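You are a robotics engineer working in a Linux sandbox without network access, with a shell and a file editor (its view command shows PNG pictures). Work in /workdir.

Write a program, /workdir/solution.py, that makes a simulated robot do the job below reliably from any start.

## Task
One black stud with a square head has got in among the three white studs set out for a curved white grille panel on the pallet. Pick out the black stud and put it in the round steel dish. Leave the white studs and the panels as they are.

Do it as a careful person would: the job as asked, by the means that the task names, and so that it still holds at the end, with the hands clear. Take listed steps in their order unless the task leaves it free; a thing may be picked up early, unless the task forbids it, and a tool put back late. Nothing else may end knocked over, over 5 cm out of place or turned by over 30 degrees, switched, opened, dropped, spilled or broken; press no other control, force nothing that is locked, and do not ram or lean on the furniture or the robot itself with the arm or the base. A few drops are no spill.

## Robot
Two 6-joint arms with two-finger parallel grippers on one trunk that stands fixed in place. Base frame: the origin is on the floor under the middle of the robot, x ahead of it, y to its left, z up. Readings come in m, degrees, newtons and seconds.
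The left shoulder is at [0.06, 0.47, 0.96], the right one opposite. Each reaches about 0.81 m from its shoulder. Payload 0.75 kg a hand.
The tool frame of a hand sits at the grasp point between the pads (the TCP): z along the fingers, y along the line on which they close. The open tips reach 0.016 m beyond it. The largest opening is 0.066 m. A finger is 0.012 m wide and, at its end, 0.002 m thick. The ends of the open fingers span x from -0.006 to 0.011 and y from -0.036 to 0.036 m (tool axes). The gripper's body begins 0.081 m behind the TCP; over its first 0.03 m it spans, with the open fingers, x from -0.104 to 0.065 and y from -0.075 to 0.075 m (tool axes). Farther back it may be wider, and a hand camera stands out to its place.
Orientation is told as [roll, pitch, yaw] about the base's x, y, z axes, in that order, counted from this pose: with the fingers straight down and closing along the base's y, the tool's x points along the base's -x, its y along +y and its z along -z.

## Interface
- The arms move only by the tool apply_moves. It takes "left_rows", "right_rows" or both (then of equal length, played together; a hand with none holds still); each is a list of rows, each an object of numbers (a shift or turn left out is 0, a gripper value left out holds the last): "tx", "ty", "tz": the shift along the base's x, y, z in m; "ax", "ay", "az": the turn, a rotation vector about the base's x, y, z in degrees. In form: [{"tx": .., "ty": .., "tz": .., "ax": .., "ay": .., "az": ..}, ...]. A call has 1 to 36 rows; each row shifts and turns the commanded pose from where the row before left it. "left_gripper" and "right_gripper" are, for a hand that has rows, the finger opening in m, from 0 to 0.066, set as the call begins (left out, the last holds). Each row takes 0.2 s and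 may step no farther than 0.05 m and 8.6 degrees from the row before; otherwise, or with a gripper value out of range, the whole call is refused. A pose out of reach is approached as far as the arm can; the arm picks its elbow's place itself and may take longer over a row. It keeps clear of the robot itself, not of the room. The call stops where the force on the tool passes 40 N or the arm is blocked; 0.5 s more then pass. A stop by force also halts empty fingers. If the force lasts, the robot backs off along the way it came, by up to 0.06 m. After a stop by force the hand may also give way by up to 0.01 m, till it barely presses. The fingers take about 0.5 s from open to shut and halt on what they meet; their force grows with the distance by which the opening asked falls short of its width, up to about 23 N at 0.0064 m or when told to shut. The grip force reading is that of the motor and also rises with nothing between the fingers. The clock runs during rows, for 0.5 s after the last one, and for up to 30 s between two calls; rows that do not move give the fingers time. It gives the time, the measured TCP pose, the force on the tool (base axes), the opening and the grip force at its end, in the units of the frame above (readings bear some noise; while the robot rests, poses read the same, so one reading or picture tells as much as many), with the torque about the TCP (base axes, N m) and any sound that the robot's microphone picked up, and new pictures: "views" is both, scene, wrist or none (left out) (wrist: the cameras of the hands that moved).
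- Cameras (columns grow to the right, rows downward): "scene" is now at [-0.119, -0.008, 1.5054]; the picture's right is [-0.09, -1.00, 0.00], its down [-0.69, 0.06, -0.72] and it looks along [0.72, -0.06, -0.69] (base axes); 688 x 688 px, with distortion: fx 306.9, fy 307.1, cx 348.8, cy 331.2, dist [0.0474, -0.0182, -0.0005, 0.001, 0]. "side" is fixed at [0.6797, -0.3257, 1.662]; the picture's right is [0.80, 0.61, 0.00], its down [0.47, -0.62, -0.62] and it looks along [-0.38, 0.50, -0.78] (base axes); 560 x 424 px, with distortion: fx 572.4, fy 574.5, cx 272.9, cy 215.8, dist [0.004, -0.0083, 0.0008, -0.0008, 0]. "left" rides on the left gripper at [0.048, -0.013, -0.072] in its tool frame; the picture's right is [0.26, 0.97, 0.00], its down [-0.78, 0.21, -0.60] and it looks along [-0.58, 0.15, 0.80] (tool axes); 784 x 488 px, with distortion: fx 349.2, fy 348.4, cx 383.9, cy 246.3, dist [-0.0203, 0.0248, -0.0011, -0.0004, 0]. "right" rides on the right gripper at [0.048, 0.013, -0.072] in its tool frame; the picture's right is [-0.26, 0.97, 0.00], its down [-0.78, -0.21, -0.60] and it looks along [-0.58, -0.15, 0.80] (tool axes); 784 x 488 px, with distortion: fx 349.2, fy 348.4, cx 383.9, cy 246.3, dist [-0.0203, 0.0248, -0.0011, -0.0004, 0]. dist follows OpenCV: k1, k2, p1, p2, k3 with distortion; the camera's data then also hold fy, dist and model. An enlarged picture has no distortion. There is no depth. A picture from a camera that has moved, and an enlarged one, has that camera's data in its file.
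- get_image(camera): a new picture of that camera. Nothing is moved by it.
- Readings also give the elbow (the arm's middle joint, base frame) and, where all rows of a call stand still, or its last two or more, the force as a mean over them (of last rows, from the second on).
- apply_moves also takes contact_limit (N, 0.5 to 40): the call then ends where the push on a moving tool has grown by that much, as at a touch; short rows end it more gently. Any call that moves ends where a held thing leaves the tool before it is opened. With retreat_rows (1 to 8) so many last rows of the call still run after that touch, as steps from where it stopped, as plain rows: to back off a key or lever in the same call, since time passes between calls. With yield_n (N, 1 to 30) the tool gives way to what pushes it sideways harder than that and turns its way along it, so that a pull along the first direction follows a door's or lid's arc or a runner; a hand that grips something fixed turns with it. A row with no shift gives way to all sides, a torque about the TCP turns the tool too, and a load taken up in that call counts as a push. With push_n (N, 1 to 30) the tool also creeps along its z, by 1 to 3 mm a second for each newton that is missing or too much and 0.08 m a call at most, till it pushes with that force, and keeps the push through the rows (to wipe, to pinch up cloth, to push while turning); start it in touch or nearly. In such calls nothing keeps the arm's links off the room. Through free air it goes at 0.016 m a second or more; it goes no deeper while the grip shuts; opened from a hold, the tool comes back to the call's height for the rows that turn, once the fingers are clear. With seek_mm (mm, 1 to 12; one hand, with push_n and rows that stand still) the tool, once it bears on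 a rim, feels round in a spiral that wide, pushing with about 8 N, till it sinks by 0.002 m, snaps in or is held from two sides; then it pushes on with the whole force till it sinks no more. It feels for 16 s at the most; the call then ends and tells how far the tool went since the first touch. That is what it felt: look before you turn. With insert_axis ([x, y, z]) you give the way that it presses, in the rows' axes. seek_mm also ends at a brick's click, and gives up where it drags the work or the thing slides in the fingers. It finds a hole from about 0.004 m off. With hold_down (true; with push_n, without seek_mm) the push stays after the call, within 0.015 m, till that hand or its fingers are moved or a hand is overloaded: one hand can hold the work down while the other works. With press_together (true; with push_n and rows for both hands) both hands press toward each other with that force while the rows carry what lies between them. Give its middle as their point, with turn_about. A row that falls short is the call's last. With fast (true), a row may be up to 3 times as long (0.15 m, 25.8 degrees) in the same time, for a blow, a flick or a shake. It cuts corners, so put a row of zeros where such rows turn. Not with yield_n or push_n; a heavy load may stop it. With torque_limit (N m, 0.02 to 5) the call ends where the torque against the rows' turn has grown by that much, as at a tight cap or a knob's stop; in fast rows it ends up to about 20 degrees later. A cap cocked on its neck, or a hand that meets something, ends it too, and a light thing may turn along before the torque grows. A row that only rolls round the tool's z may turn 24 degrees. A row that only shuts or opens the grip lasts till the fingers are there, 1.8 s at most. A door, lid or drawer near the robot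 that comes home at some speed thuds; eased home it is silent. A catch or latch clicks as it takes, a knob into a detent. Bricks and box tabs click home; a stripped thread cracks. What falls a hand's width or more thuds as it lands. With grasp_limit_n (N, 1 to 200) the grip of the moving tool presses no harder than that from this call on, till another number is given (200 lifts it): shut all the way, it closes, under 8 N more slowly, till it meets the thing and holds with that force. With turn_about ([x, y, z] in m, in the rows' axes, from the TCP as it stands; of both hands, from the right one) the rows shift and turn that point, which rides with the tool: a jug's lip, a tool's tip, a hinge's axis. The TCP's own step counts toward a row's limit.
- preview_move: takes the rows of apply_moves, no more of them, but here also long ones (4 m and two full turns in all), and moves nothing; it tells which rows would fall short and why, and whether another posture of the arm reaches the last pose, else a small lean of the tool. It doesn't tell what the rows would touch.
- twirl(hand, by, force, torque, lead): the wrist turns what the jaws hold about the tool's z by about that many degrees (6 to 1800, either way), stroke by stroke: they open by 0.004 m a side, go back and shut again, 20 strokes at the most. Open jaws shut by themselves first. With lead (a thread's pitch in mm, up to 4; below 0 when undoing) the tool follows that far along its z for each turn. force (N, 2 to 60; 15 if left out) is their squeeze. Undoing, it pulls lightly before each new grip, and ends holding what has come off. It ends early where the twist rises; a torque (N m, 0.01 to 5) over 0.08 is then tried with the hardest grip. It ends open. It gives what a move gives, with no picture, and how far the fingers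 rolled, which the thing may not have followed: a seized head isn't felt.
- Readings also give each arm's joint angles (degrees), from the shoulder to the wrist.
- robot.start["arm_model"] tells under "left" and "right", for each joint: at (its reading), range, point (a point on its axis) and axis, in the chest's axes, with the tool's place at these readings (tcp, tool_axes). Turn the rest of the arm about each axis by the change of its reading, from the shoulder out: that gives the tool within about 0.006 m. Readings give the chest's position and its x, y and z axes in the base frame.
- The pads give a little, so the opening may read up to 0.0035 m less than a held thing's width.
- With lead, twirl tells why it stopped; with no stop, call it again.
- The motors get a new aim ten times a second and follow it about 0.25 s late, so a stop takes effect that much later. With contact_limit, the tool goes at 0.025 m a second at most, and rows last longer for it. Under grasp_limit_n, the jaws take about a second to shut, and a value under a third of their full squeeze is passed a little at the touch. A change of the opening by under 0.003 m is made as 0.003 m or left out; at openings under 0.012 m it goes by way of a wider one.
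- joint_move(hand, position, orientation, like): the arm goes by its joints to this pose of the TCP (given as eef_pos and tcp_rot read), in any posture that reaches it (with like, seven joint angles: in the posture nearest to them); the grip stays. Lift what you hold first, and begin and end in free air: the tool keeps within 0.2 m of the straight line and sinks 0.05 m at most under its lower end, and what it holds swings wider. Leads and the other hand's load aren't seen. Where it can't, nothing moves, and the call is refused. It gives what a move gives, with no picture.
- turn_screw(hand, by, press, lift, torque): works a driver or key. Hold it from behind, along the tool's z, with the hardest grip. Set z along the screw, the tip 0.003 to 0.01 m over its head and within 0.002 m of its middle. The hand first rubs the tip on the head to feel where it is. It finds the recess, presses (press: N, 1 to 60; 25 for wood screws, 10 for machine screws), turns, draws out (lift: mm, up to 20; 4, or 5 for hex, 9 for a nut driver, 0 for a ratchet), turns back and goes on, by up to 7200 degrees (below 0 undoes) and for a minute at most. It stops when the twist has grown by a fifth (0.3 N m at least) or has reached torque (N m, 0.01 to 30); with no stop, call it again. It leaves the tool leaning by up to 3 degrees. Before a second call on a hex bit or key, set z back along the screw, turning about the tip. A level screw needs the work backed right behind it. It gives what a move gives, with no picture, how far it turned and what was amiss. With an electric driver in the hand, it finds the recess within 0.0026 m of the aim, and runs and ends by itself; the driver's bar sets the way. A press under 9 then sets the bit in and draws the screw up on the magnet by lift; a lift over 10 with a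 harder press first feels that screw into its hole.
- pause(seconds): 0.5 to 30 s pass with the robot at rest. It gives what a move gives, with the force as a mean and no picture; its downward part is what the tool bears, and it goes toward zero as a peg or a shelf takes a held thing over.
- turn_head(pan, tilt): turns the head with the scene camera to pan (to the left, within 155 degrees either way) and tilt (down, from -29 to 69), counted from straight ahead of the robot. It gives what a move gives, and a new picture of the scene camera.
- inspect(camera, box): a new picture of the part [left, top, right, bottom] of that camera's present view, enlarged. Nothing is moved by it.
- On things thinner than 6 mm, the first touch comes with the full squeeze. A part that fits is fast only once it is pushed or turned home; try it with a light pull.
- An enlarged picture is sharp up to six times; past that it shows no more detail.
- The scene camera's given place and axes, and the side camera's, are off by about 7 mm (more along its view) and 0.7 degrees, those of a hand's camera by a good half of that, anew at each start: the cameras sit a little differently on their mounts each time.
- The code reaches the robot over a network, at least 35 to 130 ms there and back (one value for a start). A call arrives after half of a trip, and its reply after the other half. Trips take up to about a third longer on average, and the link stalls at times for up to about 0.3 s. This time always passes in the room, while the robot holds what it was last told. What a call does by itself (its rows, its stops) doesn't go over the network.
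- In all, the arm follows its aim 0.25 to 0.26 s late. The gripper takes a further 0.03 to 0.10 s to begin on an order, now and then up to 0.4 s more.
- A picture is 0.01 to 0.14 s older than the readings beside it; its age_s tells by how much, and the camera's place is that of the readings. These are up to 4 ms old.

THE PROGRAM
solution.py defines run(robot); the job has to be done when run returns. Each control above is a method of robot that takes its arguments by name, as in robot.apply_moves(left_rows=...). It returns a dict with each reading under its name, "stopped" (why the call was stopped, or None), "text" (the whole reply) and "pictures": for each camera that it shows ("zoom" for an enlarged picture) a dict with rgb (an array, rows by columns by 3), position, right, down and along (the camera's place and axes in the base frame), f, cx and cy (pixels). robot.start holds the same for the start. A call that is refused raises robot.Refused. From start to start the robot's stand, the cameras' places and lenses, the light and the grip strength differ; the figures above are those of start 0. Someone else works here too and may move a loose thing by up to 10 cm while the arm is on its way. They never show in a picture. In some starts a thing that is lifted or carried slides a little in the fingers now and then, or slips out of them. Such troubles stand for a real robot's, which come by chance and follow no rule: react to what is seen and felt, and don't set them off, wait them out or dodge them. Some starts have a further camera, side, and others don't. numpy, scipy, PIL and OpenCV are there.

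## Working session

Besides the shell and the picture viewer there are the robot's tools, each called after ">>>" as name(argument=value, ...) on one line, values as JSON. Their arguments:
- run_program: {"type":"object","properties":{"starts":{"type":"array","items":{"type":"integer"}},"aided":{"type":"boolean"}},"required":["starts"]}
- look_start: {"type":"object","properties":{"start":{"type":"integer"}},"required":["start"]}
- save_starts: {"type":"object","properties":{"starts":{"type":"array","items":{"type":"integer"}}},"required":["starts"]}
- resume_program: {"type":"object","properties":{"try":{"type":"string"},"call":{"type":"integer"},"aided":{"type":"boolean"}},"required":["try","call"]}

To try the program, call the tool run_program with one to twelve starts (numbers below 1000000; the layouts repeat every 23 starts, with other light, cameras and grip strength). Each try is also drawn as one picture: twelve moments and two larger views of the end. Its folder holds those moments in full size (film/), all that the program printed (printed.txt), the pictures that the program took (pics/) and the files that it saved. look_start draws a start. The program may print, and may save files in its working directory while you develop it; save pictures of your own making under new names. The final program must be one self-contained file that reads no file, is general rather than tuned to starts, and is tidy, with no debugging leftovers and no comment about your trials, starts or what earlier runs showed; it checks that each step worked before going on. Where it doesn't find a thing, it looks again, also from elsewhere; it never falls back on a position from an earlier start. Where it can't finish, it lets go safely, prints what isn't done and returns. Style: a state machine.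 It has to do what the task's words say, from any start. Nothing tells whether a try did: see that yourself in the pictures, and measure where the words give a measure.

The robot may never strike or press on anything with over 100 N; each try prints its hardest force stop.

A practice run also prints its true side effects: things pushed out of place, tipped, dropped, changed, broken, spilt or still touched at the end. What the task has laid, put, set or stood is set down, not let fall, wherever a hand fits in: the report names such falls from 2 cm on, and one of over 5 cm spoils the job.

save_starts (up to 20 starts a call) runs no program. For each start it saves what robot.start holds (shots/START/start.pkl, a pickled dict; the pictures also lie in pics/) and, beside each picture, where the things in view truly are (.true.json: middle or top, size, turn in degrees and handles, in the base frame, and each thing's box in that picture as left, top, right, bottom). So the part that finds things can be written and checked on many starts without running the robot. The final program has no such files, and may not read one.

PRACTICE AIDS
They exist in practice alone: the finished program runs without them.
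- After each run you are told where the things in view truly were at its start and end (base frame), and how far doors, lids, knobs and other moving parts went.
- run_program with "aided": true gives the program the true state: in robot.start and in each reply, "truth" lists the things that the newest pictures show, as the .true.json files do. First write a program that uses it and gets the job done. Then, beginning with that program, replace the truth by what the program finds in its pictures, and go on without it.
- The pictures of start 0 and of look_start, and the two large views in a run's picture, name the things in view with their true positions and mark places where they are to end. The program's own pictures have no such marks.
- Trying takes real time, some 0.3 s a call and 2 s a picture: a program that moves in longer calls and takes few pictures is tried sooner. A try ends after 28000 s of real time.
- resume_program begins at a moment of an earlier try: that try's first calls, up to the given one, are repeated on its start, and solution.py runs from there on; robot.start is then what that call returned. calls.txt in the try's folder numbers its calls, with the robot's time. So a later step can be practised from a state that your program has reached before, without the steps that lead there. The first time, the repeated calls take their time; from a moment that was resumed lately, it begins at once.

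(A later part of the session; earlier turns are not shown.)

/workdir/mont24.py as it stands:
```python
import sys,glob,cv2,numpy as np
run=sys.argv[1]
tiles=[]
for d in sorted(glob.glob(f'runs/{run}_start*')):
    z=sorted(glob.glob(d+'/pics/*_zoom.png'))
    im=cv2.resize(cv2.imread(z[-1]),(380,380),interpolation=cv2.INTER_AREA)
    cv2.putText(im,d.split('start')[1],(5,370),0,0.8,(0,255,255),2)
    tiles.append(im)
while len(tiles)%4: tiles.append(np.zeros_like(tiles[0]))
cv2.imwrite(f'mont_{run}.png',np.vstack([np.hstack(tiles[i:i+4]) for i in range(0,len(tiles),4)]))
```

>>> run_program(starts=[200,201,202,203,204,205,206,207,208,209,210,211])

```text
start 200: the program ran to its end; ended at 63 s after 49 calls; force stops 0; side effects: none; picture: runs/031_start200/film.png
truly, at the start (base frame, m): grille stud middle [0.663, 0.047, 0.974], turned -90.0 degrees; steel parts dish middle [0.48, 0.08, 0.941], turned -90.0 degrees; left-hand grille panel middle [0.608, 0.079, 0.953], turned -90.0 degrees; grille stud middle [0.704, 0.079, 0.974], turned -90.0 degrees; grille stud middle [0.703, 0.051, 0.974], turned -90.0 degrees
truly, at the end (base frame, m): grille stud middle [0.481, 0.088, 0.943], turned -136.0 degrees; steel parts dish middle [0.48, 0.08, 0.941], turned -90.0 degrees
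Done: the black stud is in the dish.

start 201: the program ran to its end; ended at 55 s after 46 calls; force stops 0; side effects: none; picture: runs/031_start201/film.png
truly, at the start (base frame, m): grille stud middle [0.663, -0.003, 0.974], turned -90.0 degrees; steel parts dish middle [0.48, 0.03, 0.941], turned -90.0 degrees; left-hand grille panel middle [0.608, 0.029, 0.953], turned -90.0 degrees
truly, at the end (base frame, m): grille stud middle [0.505, 0.025, 0.943], turned -125.0 degrees; steel parts dish middle [0.48, 0.03, 0.941], turned -90.0 degrees
Done: the black stud is in the dish.

start 202: the program ran to its end; ended at 60 s after 49 calls; force stops 0; side effects: none; picture: runs/031_start202/film.png
truly, at the start (base frame, m): grille stud middle [0.663, -0.003, 0.974], turned -90.0 degrees; steel parts dish middle [0.48, 0.03, 0.941], turned -90.0 degrees; left-hand grille panel middle [0.608, 0.029, 0.953], turned -90.0 degrees
truly, at the end (base frame, m): grille stud middle [0.503, 0.049, 0.943], turned -28.0 degrees; steel parts dish middle [0.48, 0.03, 0.941], turned -90.0 degrees
Done: the black stud is in the dish.

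start 203: the program ran to its end; ended at 63 s after 52 calls; force stops 0; side effects: none; picture: runs/031_start203/film.png
truly, at the start (base frame, m): grille stud middle [0.663, -0.003, 0.974], turned -90.0 degrees; steel parts dish middle [0.48, 0.03, 0.941], turned -90.0 degrees; left-hand grille panel middle [0.608, 0.029, 0.953], turned -90.0 degrees
truly, at the end (base frame, m): grille stud middle [0.489, 0.025, 0.943], turned -133.0 degrees; steel parts dish middle [0.48, 0.03, 0.941], turned -90.0 degrees
Done: the black stud is in the dish.

start 204: the program ran to its end; ended at 59 s after 46 calls; force stops 0; side effects: none; picture: runs/031_start204/film.png
truly, at the start (base frame, m): grille stud middle [0.663, -0.003, 0.974], turned -90.0 degrees; steel parts dish middle [0.48, 0.03, 0.941], turned -90.0 degrees; left-hand grille panel middle [0.608, 0.029, 0.953], turned -90.0 degrees
truly, at the end (base frame, m): grille stud middle [0.475, 0.03, 0.943], turned -125.0 degrees; steel parts dish middle [0.48, 0.03, 0.941], turned -90.0 degrees
Done: the black stud is in the dish.

start 205: the program ran to its end; ended at 55 s after 44 calls; force stops 0; side effects: none; picture: runs/031_start205/film.png
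truly, at the start (base frame, m): grille stud middle [0.663, -0.003, 0.974], turned -90.0 degrees; steel parts dish middle [0.48, 0.03, 0.941], turned -90.0 degrees; left-hand grille panel middle [0.608, 0.029, 0.953], turned -90.0 degrees
truly, at the end (base frame, m): grille stud middle [0.501, 0.032, 0.943], turned -44.0 degrees; steel parts dish middle [0.48, 0.03, 0.941], turned -90.0 degrees
Done: the black stud is in the dish.

start 206: the program ran to its end; ended at 57 s after 45 calls; force stops 0; side effects: none; picture: runs/031_start206/film.png
truly, at the start (base frame, m): grille stud middle [0.663, -0.003, 0.974], turned -90.0 degrees; steel parts dish middle [0.48, 0.03, 0.941], turned -90.0 degrees; left-hand grille panel middle [0.608, 0.029, 0.953], turned -90.0 degrees
truly, at the end (base frame, m): grille stud middle [0.494, 0.05, 0.943], turned -32.0 degrees; steel parts dish middle [0.48, 0.03, 0.941], turned -90.0 degrees
Done: the black stud is in the dish.

start 207: the program ran to its end; ended at 55 s after 44 calls; force stops 0; side effects: none; picture: runs/031_start207/film.png
truly, at the start (base frame, m): grille stud middle [0.613, -0.003, 0.974], turned -90.0 degrees; steel parts dish middle [0.43, 0.03, 0.941], turned -90.0 degrees; left-hand grille panel middle [0.558, 0.029, 0.953], turned -90.0 degrees; grille stud middle [0.651, -0.027, 0.974], turned -90.0 degrees; grille stud middle [0.654, 0.029, 0.974], turned -90.0 degrees; grille stud middle [0.653, 0.001, 0.974], turned -90.0 degrees
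truly, at the end (base frame, m): grille stud middle [0.444, 0.037, 0.943], turned -40.0 degrees; steel parts dish middle [0.43, 0.03, 0.941], turned -90.0 degrees
Done: the black stud is in the dish.

start 208: the program ran to its end; ended at 60 s after 50 calls; force stops 0; side effects: none; picture: runs/031_start208/film.png
truly, at the start (base frame, m): grille stud middle [0.663, 0.047, 0.974], turned -90.0 degrees; steel parts dish middle [0.48, 0.08, 0.941], turned -90.0 degrees; left-hand grille panel middle [0.608, 0.079, 0.953], turned -90.0 degrees; grille stud middle [0.704, 0.079, 0.974], turned -90.0 degrees; grille stud middle [0.703, 0.051, 0.974], turned -90.0 degrees; grille stud middle [0.701, 0.023, 0.974], turned -90.0 degrees
truly, at the end (base frame, m): grille stud middle [0.483, 0.08, 0.943], turned -124.0 degrees; steel parts dish middle [0.479, 0.079, 0.941], turned -90.0 degrees
Done: the black stud is in the dish.

start 209: the program ran to its end; ended at 57 s after 46 calls; force stops 0; side effects: none; picture: runs/031_start209/film.png
truly, at the start (base frame, m): grille stud middle [0.663, -0.003, 0.974], turned -90.0 degrees; steel parts dish middle [0.48, 0.03, 0.941], turned -90.0 degrees; left-hand grille panel middle [0.608, 0.029, 0.953], turned -90.0 degrees
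truly, at the end (base frame, m): grille stud middle [0.491, 0.034, 0.943], turned -41.0 degrees; steel parts dish middle [0.48, 0.03, 0.941], turned -90.0 degrees
Done: the black stud is in the dish.

start 210: the program ran to its end; ended at 54 s after 44 calls; force stops 0; side effects: none; picture: runs/031_start210/film.png
truly, at the start (base frame, m): grille stud middle [0.613, -0.003, 0.974], turned -90.0 degrees; steel parts dish middle [0.43, 0.03, 0.941], turned -90.0 degrees; left-hand grille panel middle [0.558, 0.029, 0.953], turned -90.0 degrees; grille stud middle [0.651, -0.027, 0.974], turned -90.0 degrees; grille stud middle [0.654, 0.029, 0.974], turned -90.0 degrees; grille stud middle [0.653, 0.001, 0.974], turned -90.0 degrees
truly, at the end (base frame, m): grille stud middle [0.44, 0.04, 0.943], turned -58.0 degrees; steel parts dish middle [0.43, 0.03, 0.941], turned -90.0 degrees
Done: the black stud is in the dish.

start 211: the program ran to its end; ended at 58 s after 47 calls; force stops 0; side effects: none; picture: runs/031_start211/film.png
truly, at the start (base frame, m): grille stud middle [0.663, 0.047, 0.974], turned -90.0 degrees; steel parts dish middle [0.48, 0.08, 0.941], turned -90.0 degrees; left-hand grille panel middle [0.608, 0.079, 0.953], turned -90.0 degrees
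truly, at the end (base frame, m): grille stud middle [0.495, 0.092, 0.943], turned 121.0 degrees; steel parts dish middle [0.48, 0.08, 0.941], turned -90.0 degrees
Done: the black stud is in the dish.
```

>>> run_program(starts=[54413,65514,76615,87716,98817,109918,221019,332120,443221,554322,665423,776524])

```text
start 54413: the program ran to its end; ended at 62 s after 54 calls; force stops 0; side effects: none; picture: runs/032_start54413/film.png
truly, at the start (base frame, m): grille stud middle [0.663, -0.003, 0.974], turned -90.0 degrees; steel parts dish middle [0.48, 0.03, 0.941], turned -90.0 degrees; left-hand grille panel middle [0.608, 0.029, 0.953], turned -90.0 degrees
truly, at the end (base frame, m): grille stud middle [0.487, 0.029, 0.943], turned -149.0 degrees; steel parts dish middle [0.48, 0.03, 0.941], turned -90.0 degrees
Done: the black stud is in the dish.

start 65514: the program ran to its end; ended at 60 s after 49 calls; force stops 0; side effects: none; picture: runs/032_start65514/film.png
truly, at the start (base frame, m): grille stud middle [0.663, 0.047, 0.974], turned -90.0 degrees; steel parts dish middle [0.48, 0.08, 0.941], turned -90.0 degrees; left-hand grille panel middle [0.608, 0.079, 0.953], turned -90.0 degrees; grille stud middle [0.704, 0.079, 0.974], turned -90.0 degrees
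truly, at the end (base frame, m): grille stud middle [0.487, 0.088, 0.943], turned -138.0 degrees; steel parts dish middle [0.48, 0.08, 0.941], turned -90.0 degrees
Done: the black stud is in the dish.

start 76615: the program ran to its end; ended at 56 s after 45 calls; force stops 0; side effects: none; picture: runs/032_start76615/film.png
truly, at the start (base frame, m): grille stud middle [0.663, -0.003, 0.974], turned -90.0 degrees; steel parts dish middle [0.48, 0.03, 0.941], turned -90.0 degrees; left-hand grille panel middle [0.608, 0.029, 0.953], turned -90.0 degrees
truly, at the end (base frame, m): grille stud middle [0.491, 0.042, 0.943], turned -17.0 degrees; steel parts dish middle [0.48, 0.03, 0.941], turned -90.0 degrees
Done: the black stud is in the dish.

start 87716: the program ran to its end; ended at 57 s after 48 calls; force stops 0; side effects: none; picture: runs/032_start87716/film.png
truly, at the start (base frame, m): grille stud middle [0.663, -0.003, 0.974], turned -90.0 degrees; steel parts dish middle [0.48, 0.03, 0.941], turned -90.0 degrees; left-hand grille panel middle [0.608, 0.029, 0.953], turned -90.0 degrees
truly, at the end (base frame, m): grille stud middle [0.491, 0.031, 0.943], turned -37.0 degrees; steel parts dish middle [0.48, 0.03, 0.941], turned -90.0 degrees
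Done: the black stud is in the dish.

start 98817: the program ran to its end; ended at 55 s after 45 calls; force stops 0; side effects: none; picture: runs/032_start98817/film.png
truly, at the start (base frame, m): grille stud middle [0.613, -0.003, 0.974], turned -90.0 degrees; steel parts dish middle [0.43, 0.03, 0.941], turned -90.0 degrees; left-hand grille panel middle [0.558, 0.029, 0.953], turned -90.0 degrees; grille stud middle [0.654, 0.029, 0.974], turned -90.0 degrees; grille stud middle [0.653, 0.001, 0.974], turned -90.0 degrees; grille stud middle [0.651, -0.027, 0.974], turned -90.0 degrees
truly, at the end (base frame, m): grille stud middle [0.447, 0.056, 0.943], turned -20.0 degrees; steel parts dish middle [0.43, 0.03, 0.941], turned -90.0 degrees
Done: the black stud is in the dish.

start 109918: the program ran to its end; ended at 53 s after 46 calls; force stops 0; side effects: none; picture: runs/032_start109918/film.png
truly, at the start (base frame, m): grille stud middle [0.663, 0.047, 0.974], turned -90.0 degrees; steel parts dish middle [0.48, 0.08, 0.941], turned -90.0 degrees; left-hand grille panel middle [0.608, 0.079, 0.953], turned -90.0 degrees
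truly, at the end (base frame, m): grille stud middle [0.494, 0.083, 0.943], turned -137.0 degrees; steel parts dish middle [0.48, 0.08, 0.941], turned -90.0 degrees
Done: the black stud is in the dish.

start 221019: the program ran to its end; ended at 56 s after 47 calls; force stops 0; side effects: none; picture: runs/032_start221019/film.png
truly, at the start (base frame, m): grille stud middle [0.613, -0.003, 0.974], turned -90.0 degrees; steel parts dish middle [0.43, 0.03, 0.941], turned -90.0 degrees; left-hand grille panel middle [0.558, 0.029, 0.953], turned -90.0 degrees; grille stud middle [0.654, 0.029, 0.974], turned -90.0 degrees; grille stud middle [0.653, 0.001, 0.974], turned -90.0 degrees; grille stud middle [0.651, -0.027, 0.974], turned -90.0 degrees
truly, at the end (base frame, m): grille stud middle [0.442, 0.038, 0.943], turned -49.0 degrees; steel parts dish middle [0.43, 0.03, 0.941], turned -90.0 degrees
Done: the black stud is in the dish.

start 332120: the program ran to its end; ended at 53 s after 48 calls; force stops 0; side effects: none; picture: runs/032_start332120/film.png
truly, at the start (base frame, m): grille stud middle [0.613, -0.003, 0.974], turned -90.0 degrees; steel parts dish middle [0.43, 0.03, 0.941], turned -90.0 degrees; left-hand grille panel middle [0.558, 0.029, 0.953], turned -90.0 degrees; grille stud middle [0.651, -0.027, 0.974], turned -90.0 degrees; grille stud middle [0.653, 0.001, 0.974], turned -90.0 degrees; grille stud middle [0.654, 0.029, 0.974], turned -90.0 degrees
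truly, at the end (base frame, m): grille stud middle [0.443, 0.047, 0.943], turned -28.0 degrees; steel parts dish middle [0.43, 0.03, 0.941], turned -90.0 degrees
Done: the black stud is in the dish.

start 443221: the program ran to its end; ended at 58 s after 53 calls; force stops 0; side effects: none; picture: runs/032_start443221/film.png
truly, at the start (base frame, m): grille stud middle [0.663, -0.003, 0.974], turned -90.0 degrees; steel parts dish middle [0.48, 0.03, 0.941], turned -90.0 degrees; left-hand grille panel middle [0.608, 0.029, 0.953], turned -90.0 degrees
truly, at the end (base frame, m): grille stud middle [0.484, 0.031, 0.943], turned -35.0 degrees; steel parts dish middle [0.48, 0.03, 0.941], turned -90.0 degrees
Done: the black stud is in the dish.

start 554322: the program ran to its end; ended at 59 s after 53 calls; force stops 2, the hardest at 40 N; side effects: none; picture: runs/032_start554322/film.png
truly, at the start (base frame, m): grille stud middle [0.663, -0.003, 0.974], turned -90.0 degrees; steel parts dish middle [0.48, 0.03, 0.941], turned -90.0 degrees; left-hand grille panel middle [0.608, 0.029, 0.953], turned -90.0 degrees
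truly, at the end (base frame, m): grille stud middle [0.494, 0.037, 0.943], turned -123.0 degrees; steel parts dish middle [0.48, 0.03, 0.941], turned -90.0 degrees
Done: the black stud is in the dish.

start 665423: the program ran to its end; ended at 59 s after 51 calls; force stops 0; side effects: none; picture: runs/032_start665423/film.png
truly, at the start (base frame, m): grille stud middle [0.663, 0.047, 0.974], turned -90.0 degrees; steel parts dish middle [0.48, 0.08, 0.941], turned -90.0 degrees; left-hand grille panel middle [0.608, 0.079, 0.953], turned -90.0 degrees
truly, at the end (base frame, m): grille stud middle [0.49, 0.076, 0.943], turned -124.0 degrees; steel parts dish middle [0.48, 0.08, 0.941], turned -90.0 degrees
Done: the black stud is in the dish.

start 776524: the program ran to its end; ended at 56 s after 47 calls; force stops 0; side effects: none; picture: runs/032_start776524/film.png
truly, at the start (base frame, m): grille stud middle [0.663, -0.003, 0.974], turned -90.0 degrees; steel parts dish middle [0.48, 0.03, 0.941], turned -90.0 degrees; left-hand grille panel middle [0.608, 0.029, 0.953], turned -90.0 degrees
truly, at the end (base frame, m): grille stud middle [0.491, 0.026, 0.943], turned -35.0 degrees; steel parts dish middle [0.48, 0.03, 0.941], turned -90.0 degrees
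Done: the black stud is in the dish.
```

>>> run_program(starts=[300,301,302,303,304,305,306,307,308,309,310,311])

```text
start 300: the program ran to its end; ended at 57 s after 52 calls; force stops 0; side effects: none; picture: runs/033_start300/film.png
truly, at the start (base frame, m): grille stud middle [0.663, 0.047, 0.974], turned -90.0 degrees; steel parts dish middle [0.48, 0.08, 0.941], turned -90.0 degrees; left-hand grille panel middle [0.608, 0.079, 0.953], turned -90.0 degrees
truly, at the end (base frame, m): grille stud middle [0.484, 0.088, 0.943], turned -127.0 degrees; steel parts dish middle [0.48, 0.08, 0.941], turned -90.0 degrees
Done: the black stud is in the dish.

start 301: the program ran to its end; ended at 57 s after 46 calls; force stops 0; side effects: none; picture: runs/033_start301/film.png
truly, at the start (base frame, m): grille stud middle [0.663, -0.003, 0.974], turned -90.0 degrees; steel parts dish middle [0.48, 0.03, 0.941], turned -90.0 degrees; left-hand grille panel middle [0.608, 0.029, 0.953], turned -90.0 degrees
truly, at the end (base frame, m): grille stud middle [0.48, 0.027, 0.943], turned -120.0 degrees; steel parts dish middle [0.48, 0.03, 0.941], turned -90.0 degrees
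Done: the black stud is in the dish.

start 302: the program ran to its end; ended at 59 s after 49 calls; force stops 1, the hardest at 40 N; side effects: none; picture: runs/033_start302/film.png
truly, at the start (base frame, m): grille stud middle [0.613, -0.003, 0.974], turned -90.0 degrees; steel parts dish middle [0.43, 0.03, 0.941], turned -90.0 degrees; left-hand grille panel middle [0.558, 0.029, 0.953], turned -90.0 degrees; grille stud middle [0.651, -0.027, 0.974], turned -90.0 degrees; grille stud middle [0.654, 0.029, 0.974], turned -90.0 degrees; grille stud middle [0.653, 0.001, 0.974], turned -90.0 degrees
truly, at the end (base frame, m): grille stud middle [0.451, 0.022, 0.943], turned -146.0 degrees; steel parts dish middle [0.43, 0.03, 0.941], turned -90.0 degrees
Done: the black stud is in the dish.

start 303: the program ran to its end; ended at 56 s after 47 calls; force stops 0; side effects: none; picture: runs/033_start303/film.png
truly, at the start (base frame, m): grille stud middle [0.663, 0.047, 0.974], turned -90.0 degrees; steel parts dish middle [0.48, 0.08, 0.941], turned -90.0 degrees; left-hand grille panel middle [0.608, 0.079, 0.953], turned -90.0 degrees; grille stud middle [0.704, 0.079, 0.974], turned -90.0 degrees
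truly, at the end (base frame, m): grille stud middle [0.481, 0.081, 0.943], turned -133.0 degrees; steel parts dish middle [0.48, 0.08, 0.941], turned -90.0 degrees
Done: the black stud is in the dish.

start 304: the program ran to its end; ended at 56 s after 47 calls; force stops 0; side effects: none; picture: runs/033_start304/film.png
truly, at the start (base frame, m): grille stud middle [0.663, -0.003, 0.974], turned -90.0 degrees; steel parts dish middle [0.48, 0.03, 0.941], turned -90.0 degrees; left-hand grille panel middle [0.608, 0.029, 0.953], turned -90.0 degrees
truly, at the end (base frame, m): grille stud middle [0.494, 0.039, 0.943], turned -22.0 degrees; steel parts dish middle [0.48, 0.03, 0.941], turned -90.0 degrees
Done: the black stud is in the dish.

start 305: the program ran to its end; ended at 57 s after 47 calls; force stops 0; side effects: none; picture: runs/033_start305/film.png
truly, at the start (base frame, m): grille stud middle [0.613, -0.003, 0.974], turned -90.0 degrees; steel parts dish middle [0.43, 0.03, 0.941], turned -90.0 degrees; left-hand grille panel middle [0.558, 0.029, 0.953], turned -90.0 degrees; grille stud middle [0.651, -0.027, 0.974], turned -90.0 degrees; grille stud middle [0.653, 0.001, 0.974], turned -90.0 degrees; grille stud middle [0.654, 0.029, 0.974], turned -90.0 degrees
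truly, at the end (base frame, m): grille stud middle [0.44, 0.036, 0.943], turned -132.0 degrees; steel parts dish middle [0.43, 0.03, 0.941], turned -90.0 degrees
Done: the black stud is in the dish.

start 306: the program ran to its end; ended at 60 s after 49 calls; force stops 0; side effects: none; picture: runs/033_start306/film.png
truly, at the start (base frame, m): grille stud middle [0.663, 0.047, 0.974], turned -90.0 degrees; steel parts dish middle [0.48, 0.08, 0.941], turned -90.0 degrees; left-hand grille panel middle [0.608, 0.079, 0.953], turned -90.0 degrees
truly, at the end (base frame, m): grille stud middle [0.486, 0.077, 0.943], turned -133.0 degrees; steel parts dish middle [0.48, 0.08, 0.941], turned -90.0 degrees
Done: the black stud is in the dish.

start 307: the program ran to its end; ended at 57 s after 49 calls; force stops 0; side effects: none; picture: runs/033_start307/film.png
truly, at the start (base frame, m): grille stud middle [0.663, -0.003, 0.974], turned -90.0 degrees; steel parts dish middle [0.48, 0.03, 0.941], turned -90.0 degrees; left-hand grille panel middle [0.608, 0.029, 0.953], turned -90.0 degrees
truly, at the end (base frame, m): grille stud middle [0.484, 0.039, 0.943], turned -41.0 degrees; steel parts dish middle [0.48, 0.03, 0.941], turned -90.0 degrees
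Done: the black stud is in the dish.

start 308: the program ran to its end; ended at 56 s after 46 calls; force stops 0; side effects: none; picture: runs/033_start308/film.png
truly, at the start (base frame, m): grille stud middle [0.613, -0.003, 0.974], turned -90.0 degrees; steel parts dish middle [0.43, 0.03, 0.941], turned -90.0 degrees; left-hand grille panel middle [0.558, 0.029, 0.953], turned -90.0 degrees; grille stud middle [0.651, -0.027, 0.974], turned -90.0 degrees; grille stud middle [0.654, 0.029, 0.974], turned -90.0 degrees; grille stud middle [0.653, 0.001, 0.974], turned -90.0 degrees
truly, at the end (base frame, m): grille stud middle [0.442, 0.036, 0.943], turned -37.0 degrees; steel parts dish middle [0.43, 0.03, 0.941], turned -90.0 degrees
Done: the black stud is in the dish.

start 309: the program ran to its end; ended at 57 s after 48 calls; force stops 0; side effects: none; picture: runs/033_start309/film.png
truly, at the start (base frame, m): grille stud middle [0.663, 0.047, 0.974], turned -90.0 degrees; steel parts dish middle [0.48, 0.08, 0.941], turned -90.0 degrees; left-hand grille panel middle [0.608, 0.079, 0.953], turned -90.0 degrees
truly, at the end (base frame, m): grille stud middle [0.489, 0.076, 0.943], turned -133.0 degrees; steel parts dish middle [0.48, 0.08, 0.941], turned -90.0 degrees
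Done: the black stud is in the dish.

start 310: the program ran to its end; ended at 59 s after 46 calls; force stops 0; side effects: none; picture: runs/033_start310/film.png
truly, at the start (base frame, m): grille stud middle [0.663, -0.003, 0.974], turned -90.0 degrees; steel parts dish middle [0.48, 0.03, 0.941], turned -90.0 degrees; left-hand grille panel middle [0.608, 0.029, 0.953], turned -90.0 degrees
truly, at the end (base frame, m): grille stud middle [0.489, 0.032, 0.943], turned -27.0 degrees; steel parts dish middle [0.48, 0.03, 0.941], turned -90.0 degrees
Done: the black stud is in the dish.

start 311: the program ran to its end; ended at 56 s after 47 calls; force stops 0; side effects: none; picture: runs/033_start311/film.png
truly, at the start (base frame, m): grille stud middle [0.613, -0.003, 0.974], turned -90.0 degrees; steel parts dish middle [0.43, 0.03, 0.941], turned -90.0 degrees; left-hand grille panel middle [0.558, 0.029, 0.953], turned -90.0 degrees; grille stud middle [0.654, 0.029, 0.974], turned -90.0 degrees; grille stud middle [0.653, 0.001, 0.974], turned -90.0 degrees; grille stud middle [0.651, -0.027, 0.974], turned -90.0 degrees
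truly, at the end (base frame, m): grille stud middle [0.446, 0.021, 0.943], turned -161.0 degrees; steel parts dish middle [0.43, 0.03, 0.941], turned -90.0 degrees
Done: the black stud is in the dish.
```

```bash
cd /workdir && md5sum solution.py final_v6.py runs/03[123]_*/solution.py | awk '{print $1}' | sort | uniq -c; cat runs/03[123]_*/printed.txt | sort | uniq -c; grep -c "vprint\|truth\|pickle\|open(\|harness" solution.py; python mont24.py 033
```

```text
     38 2239c8e0f5f38b5122dc3bdbb7bcf8e4
     36 Done: the black stud is in the dish.
0
```

View /workdir/mont_033.png

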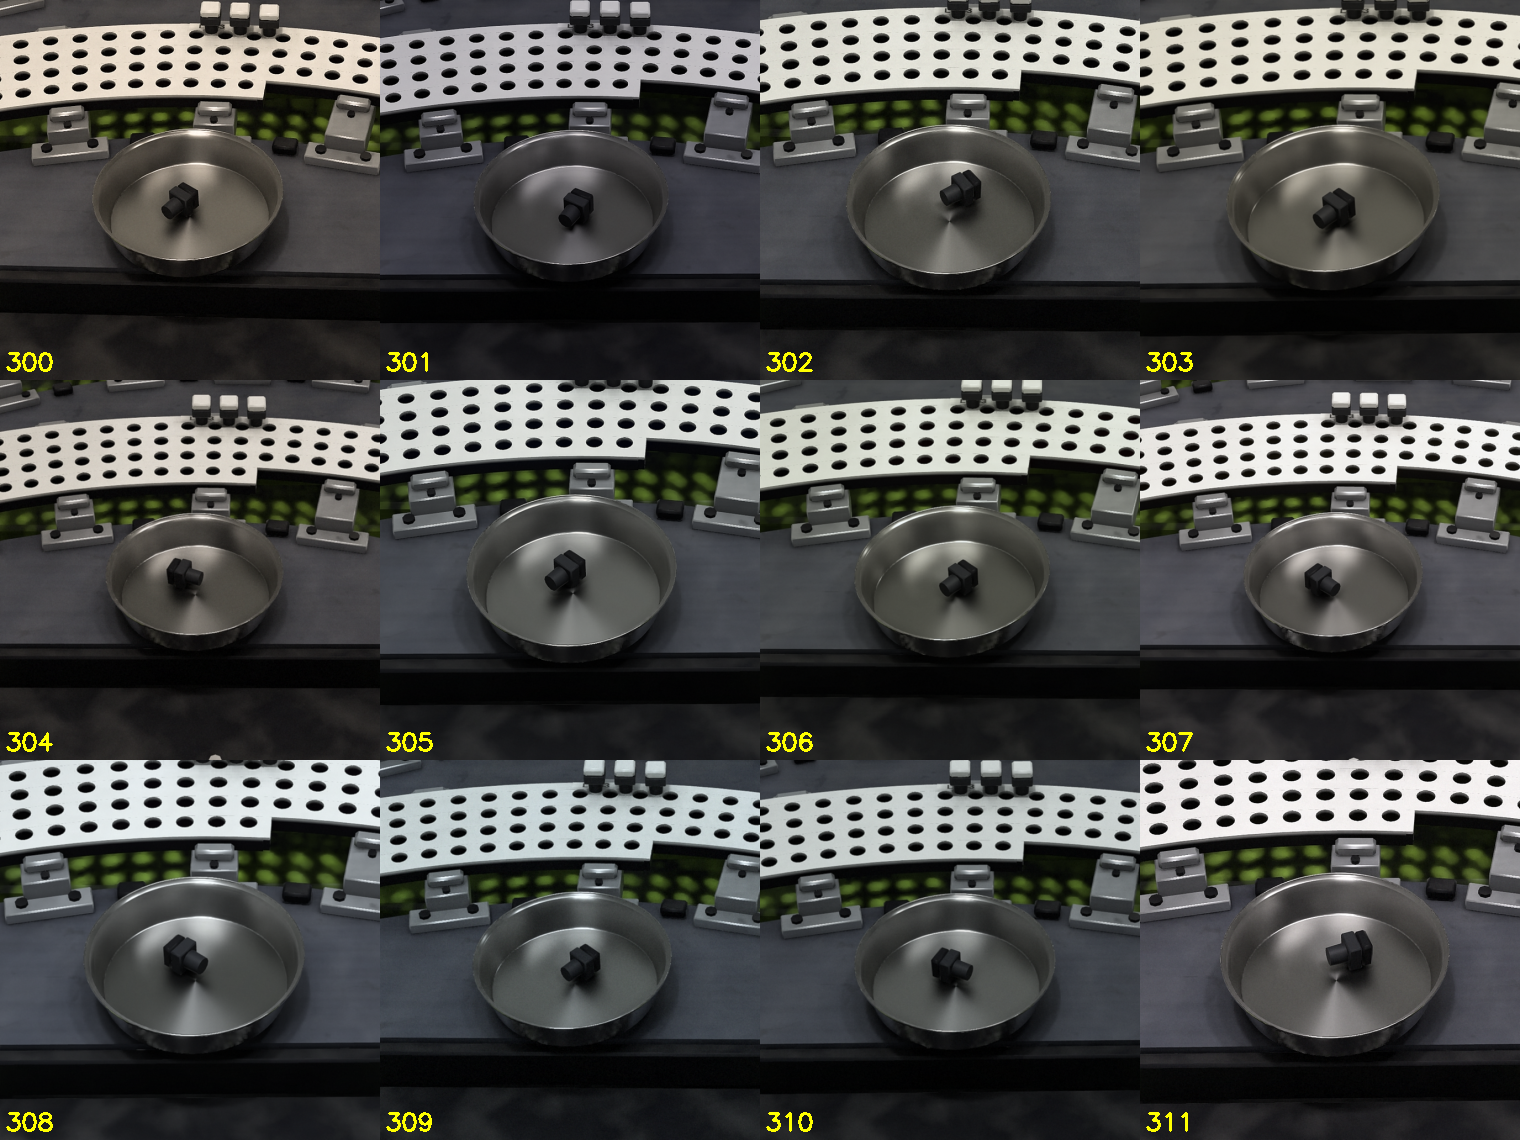

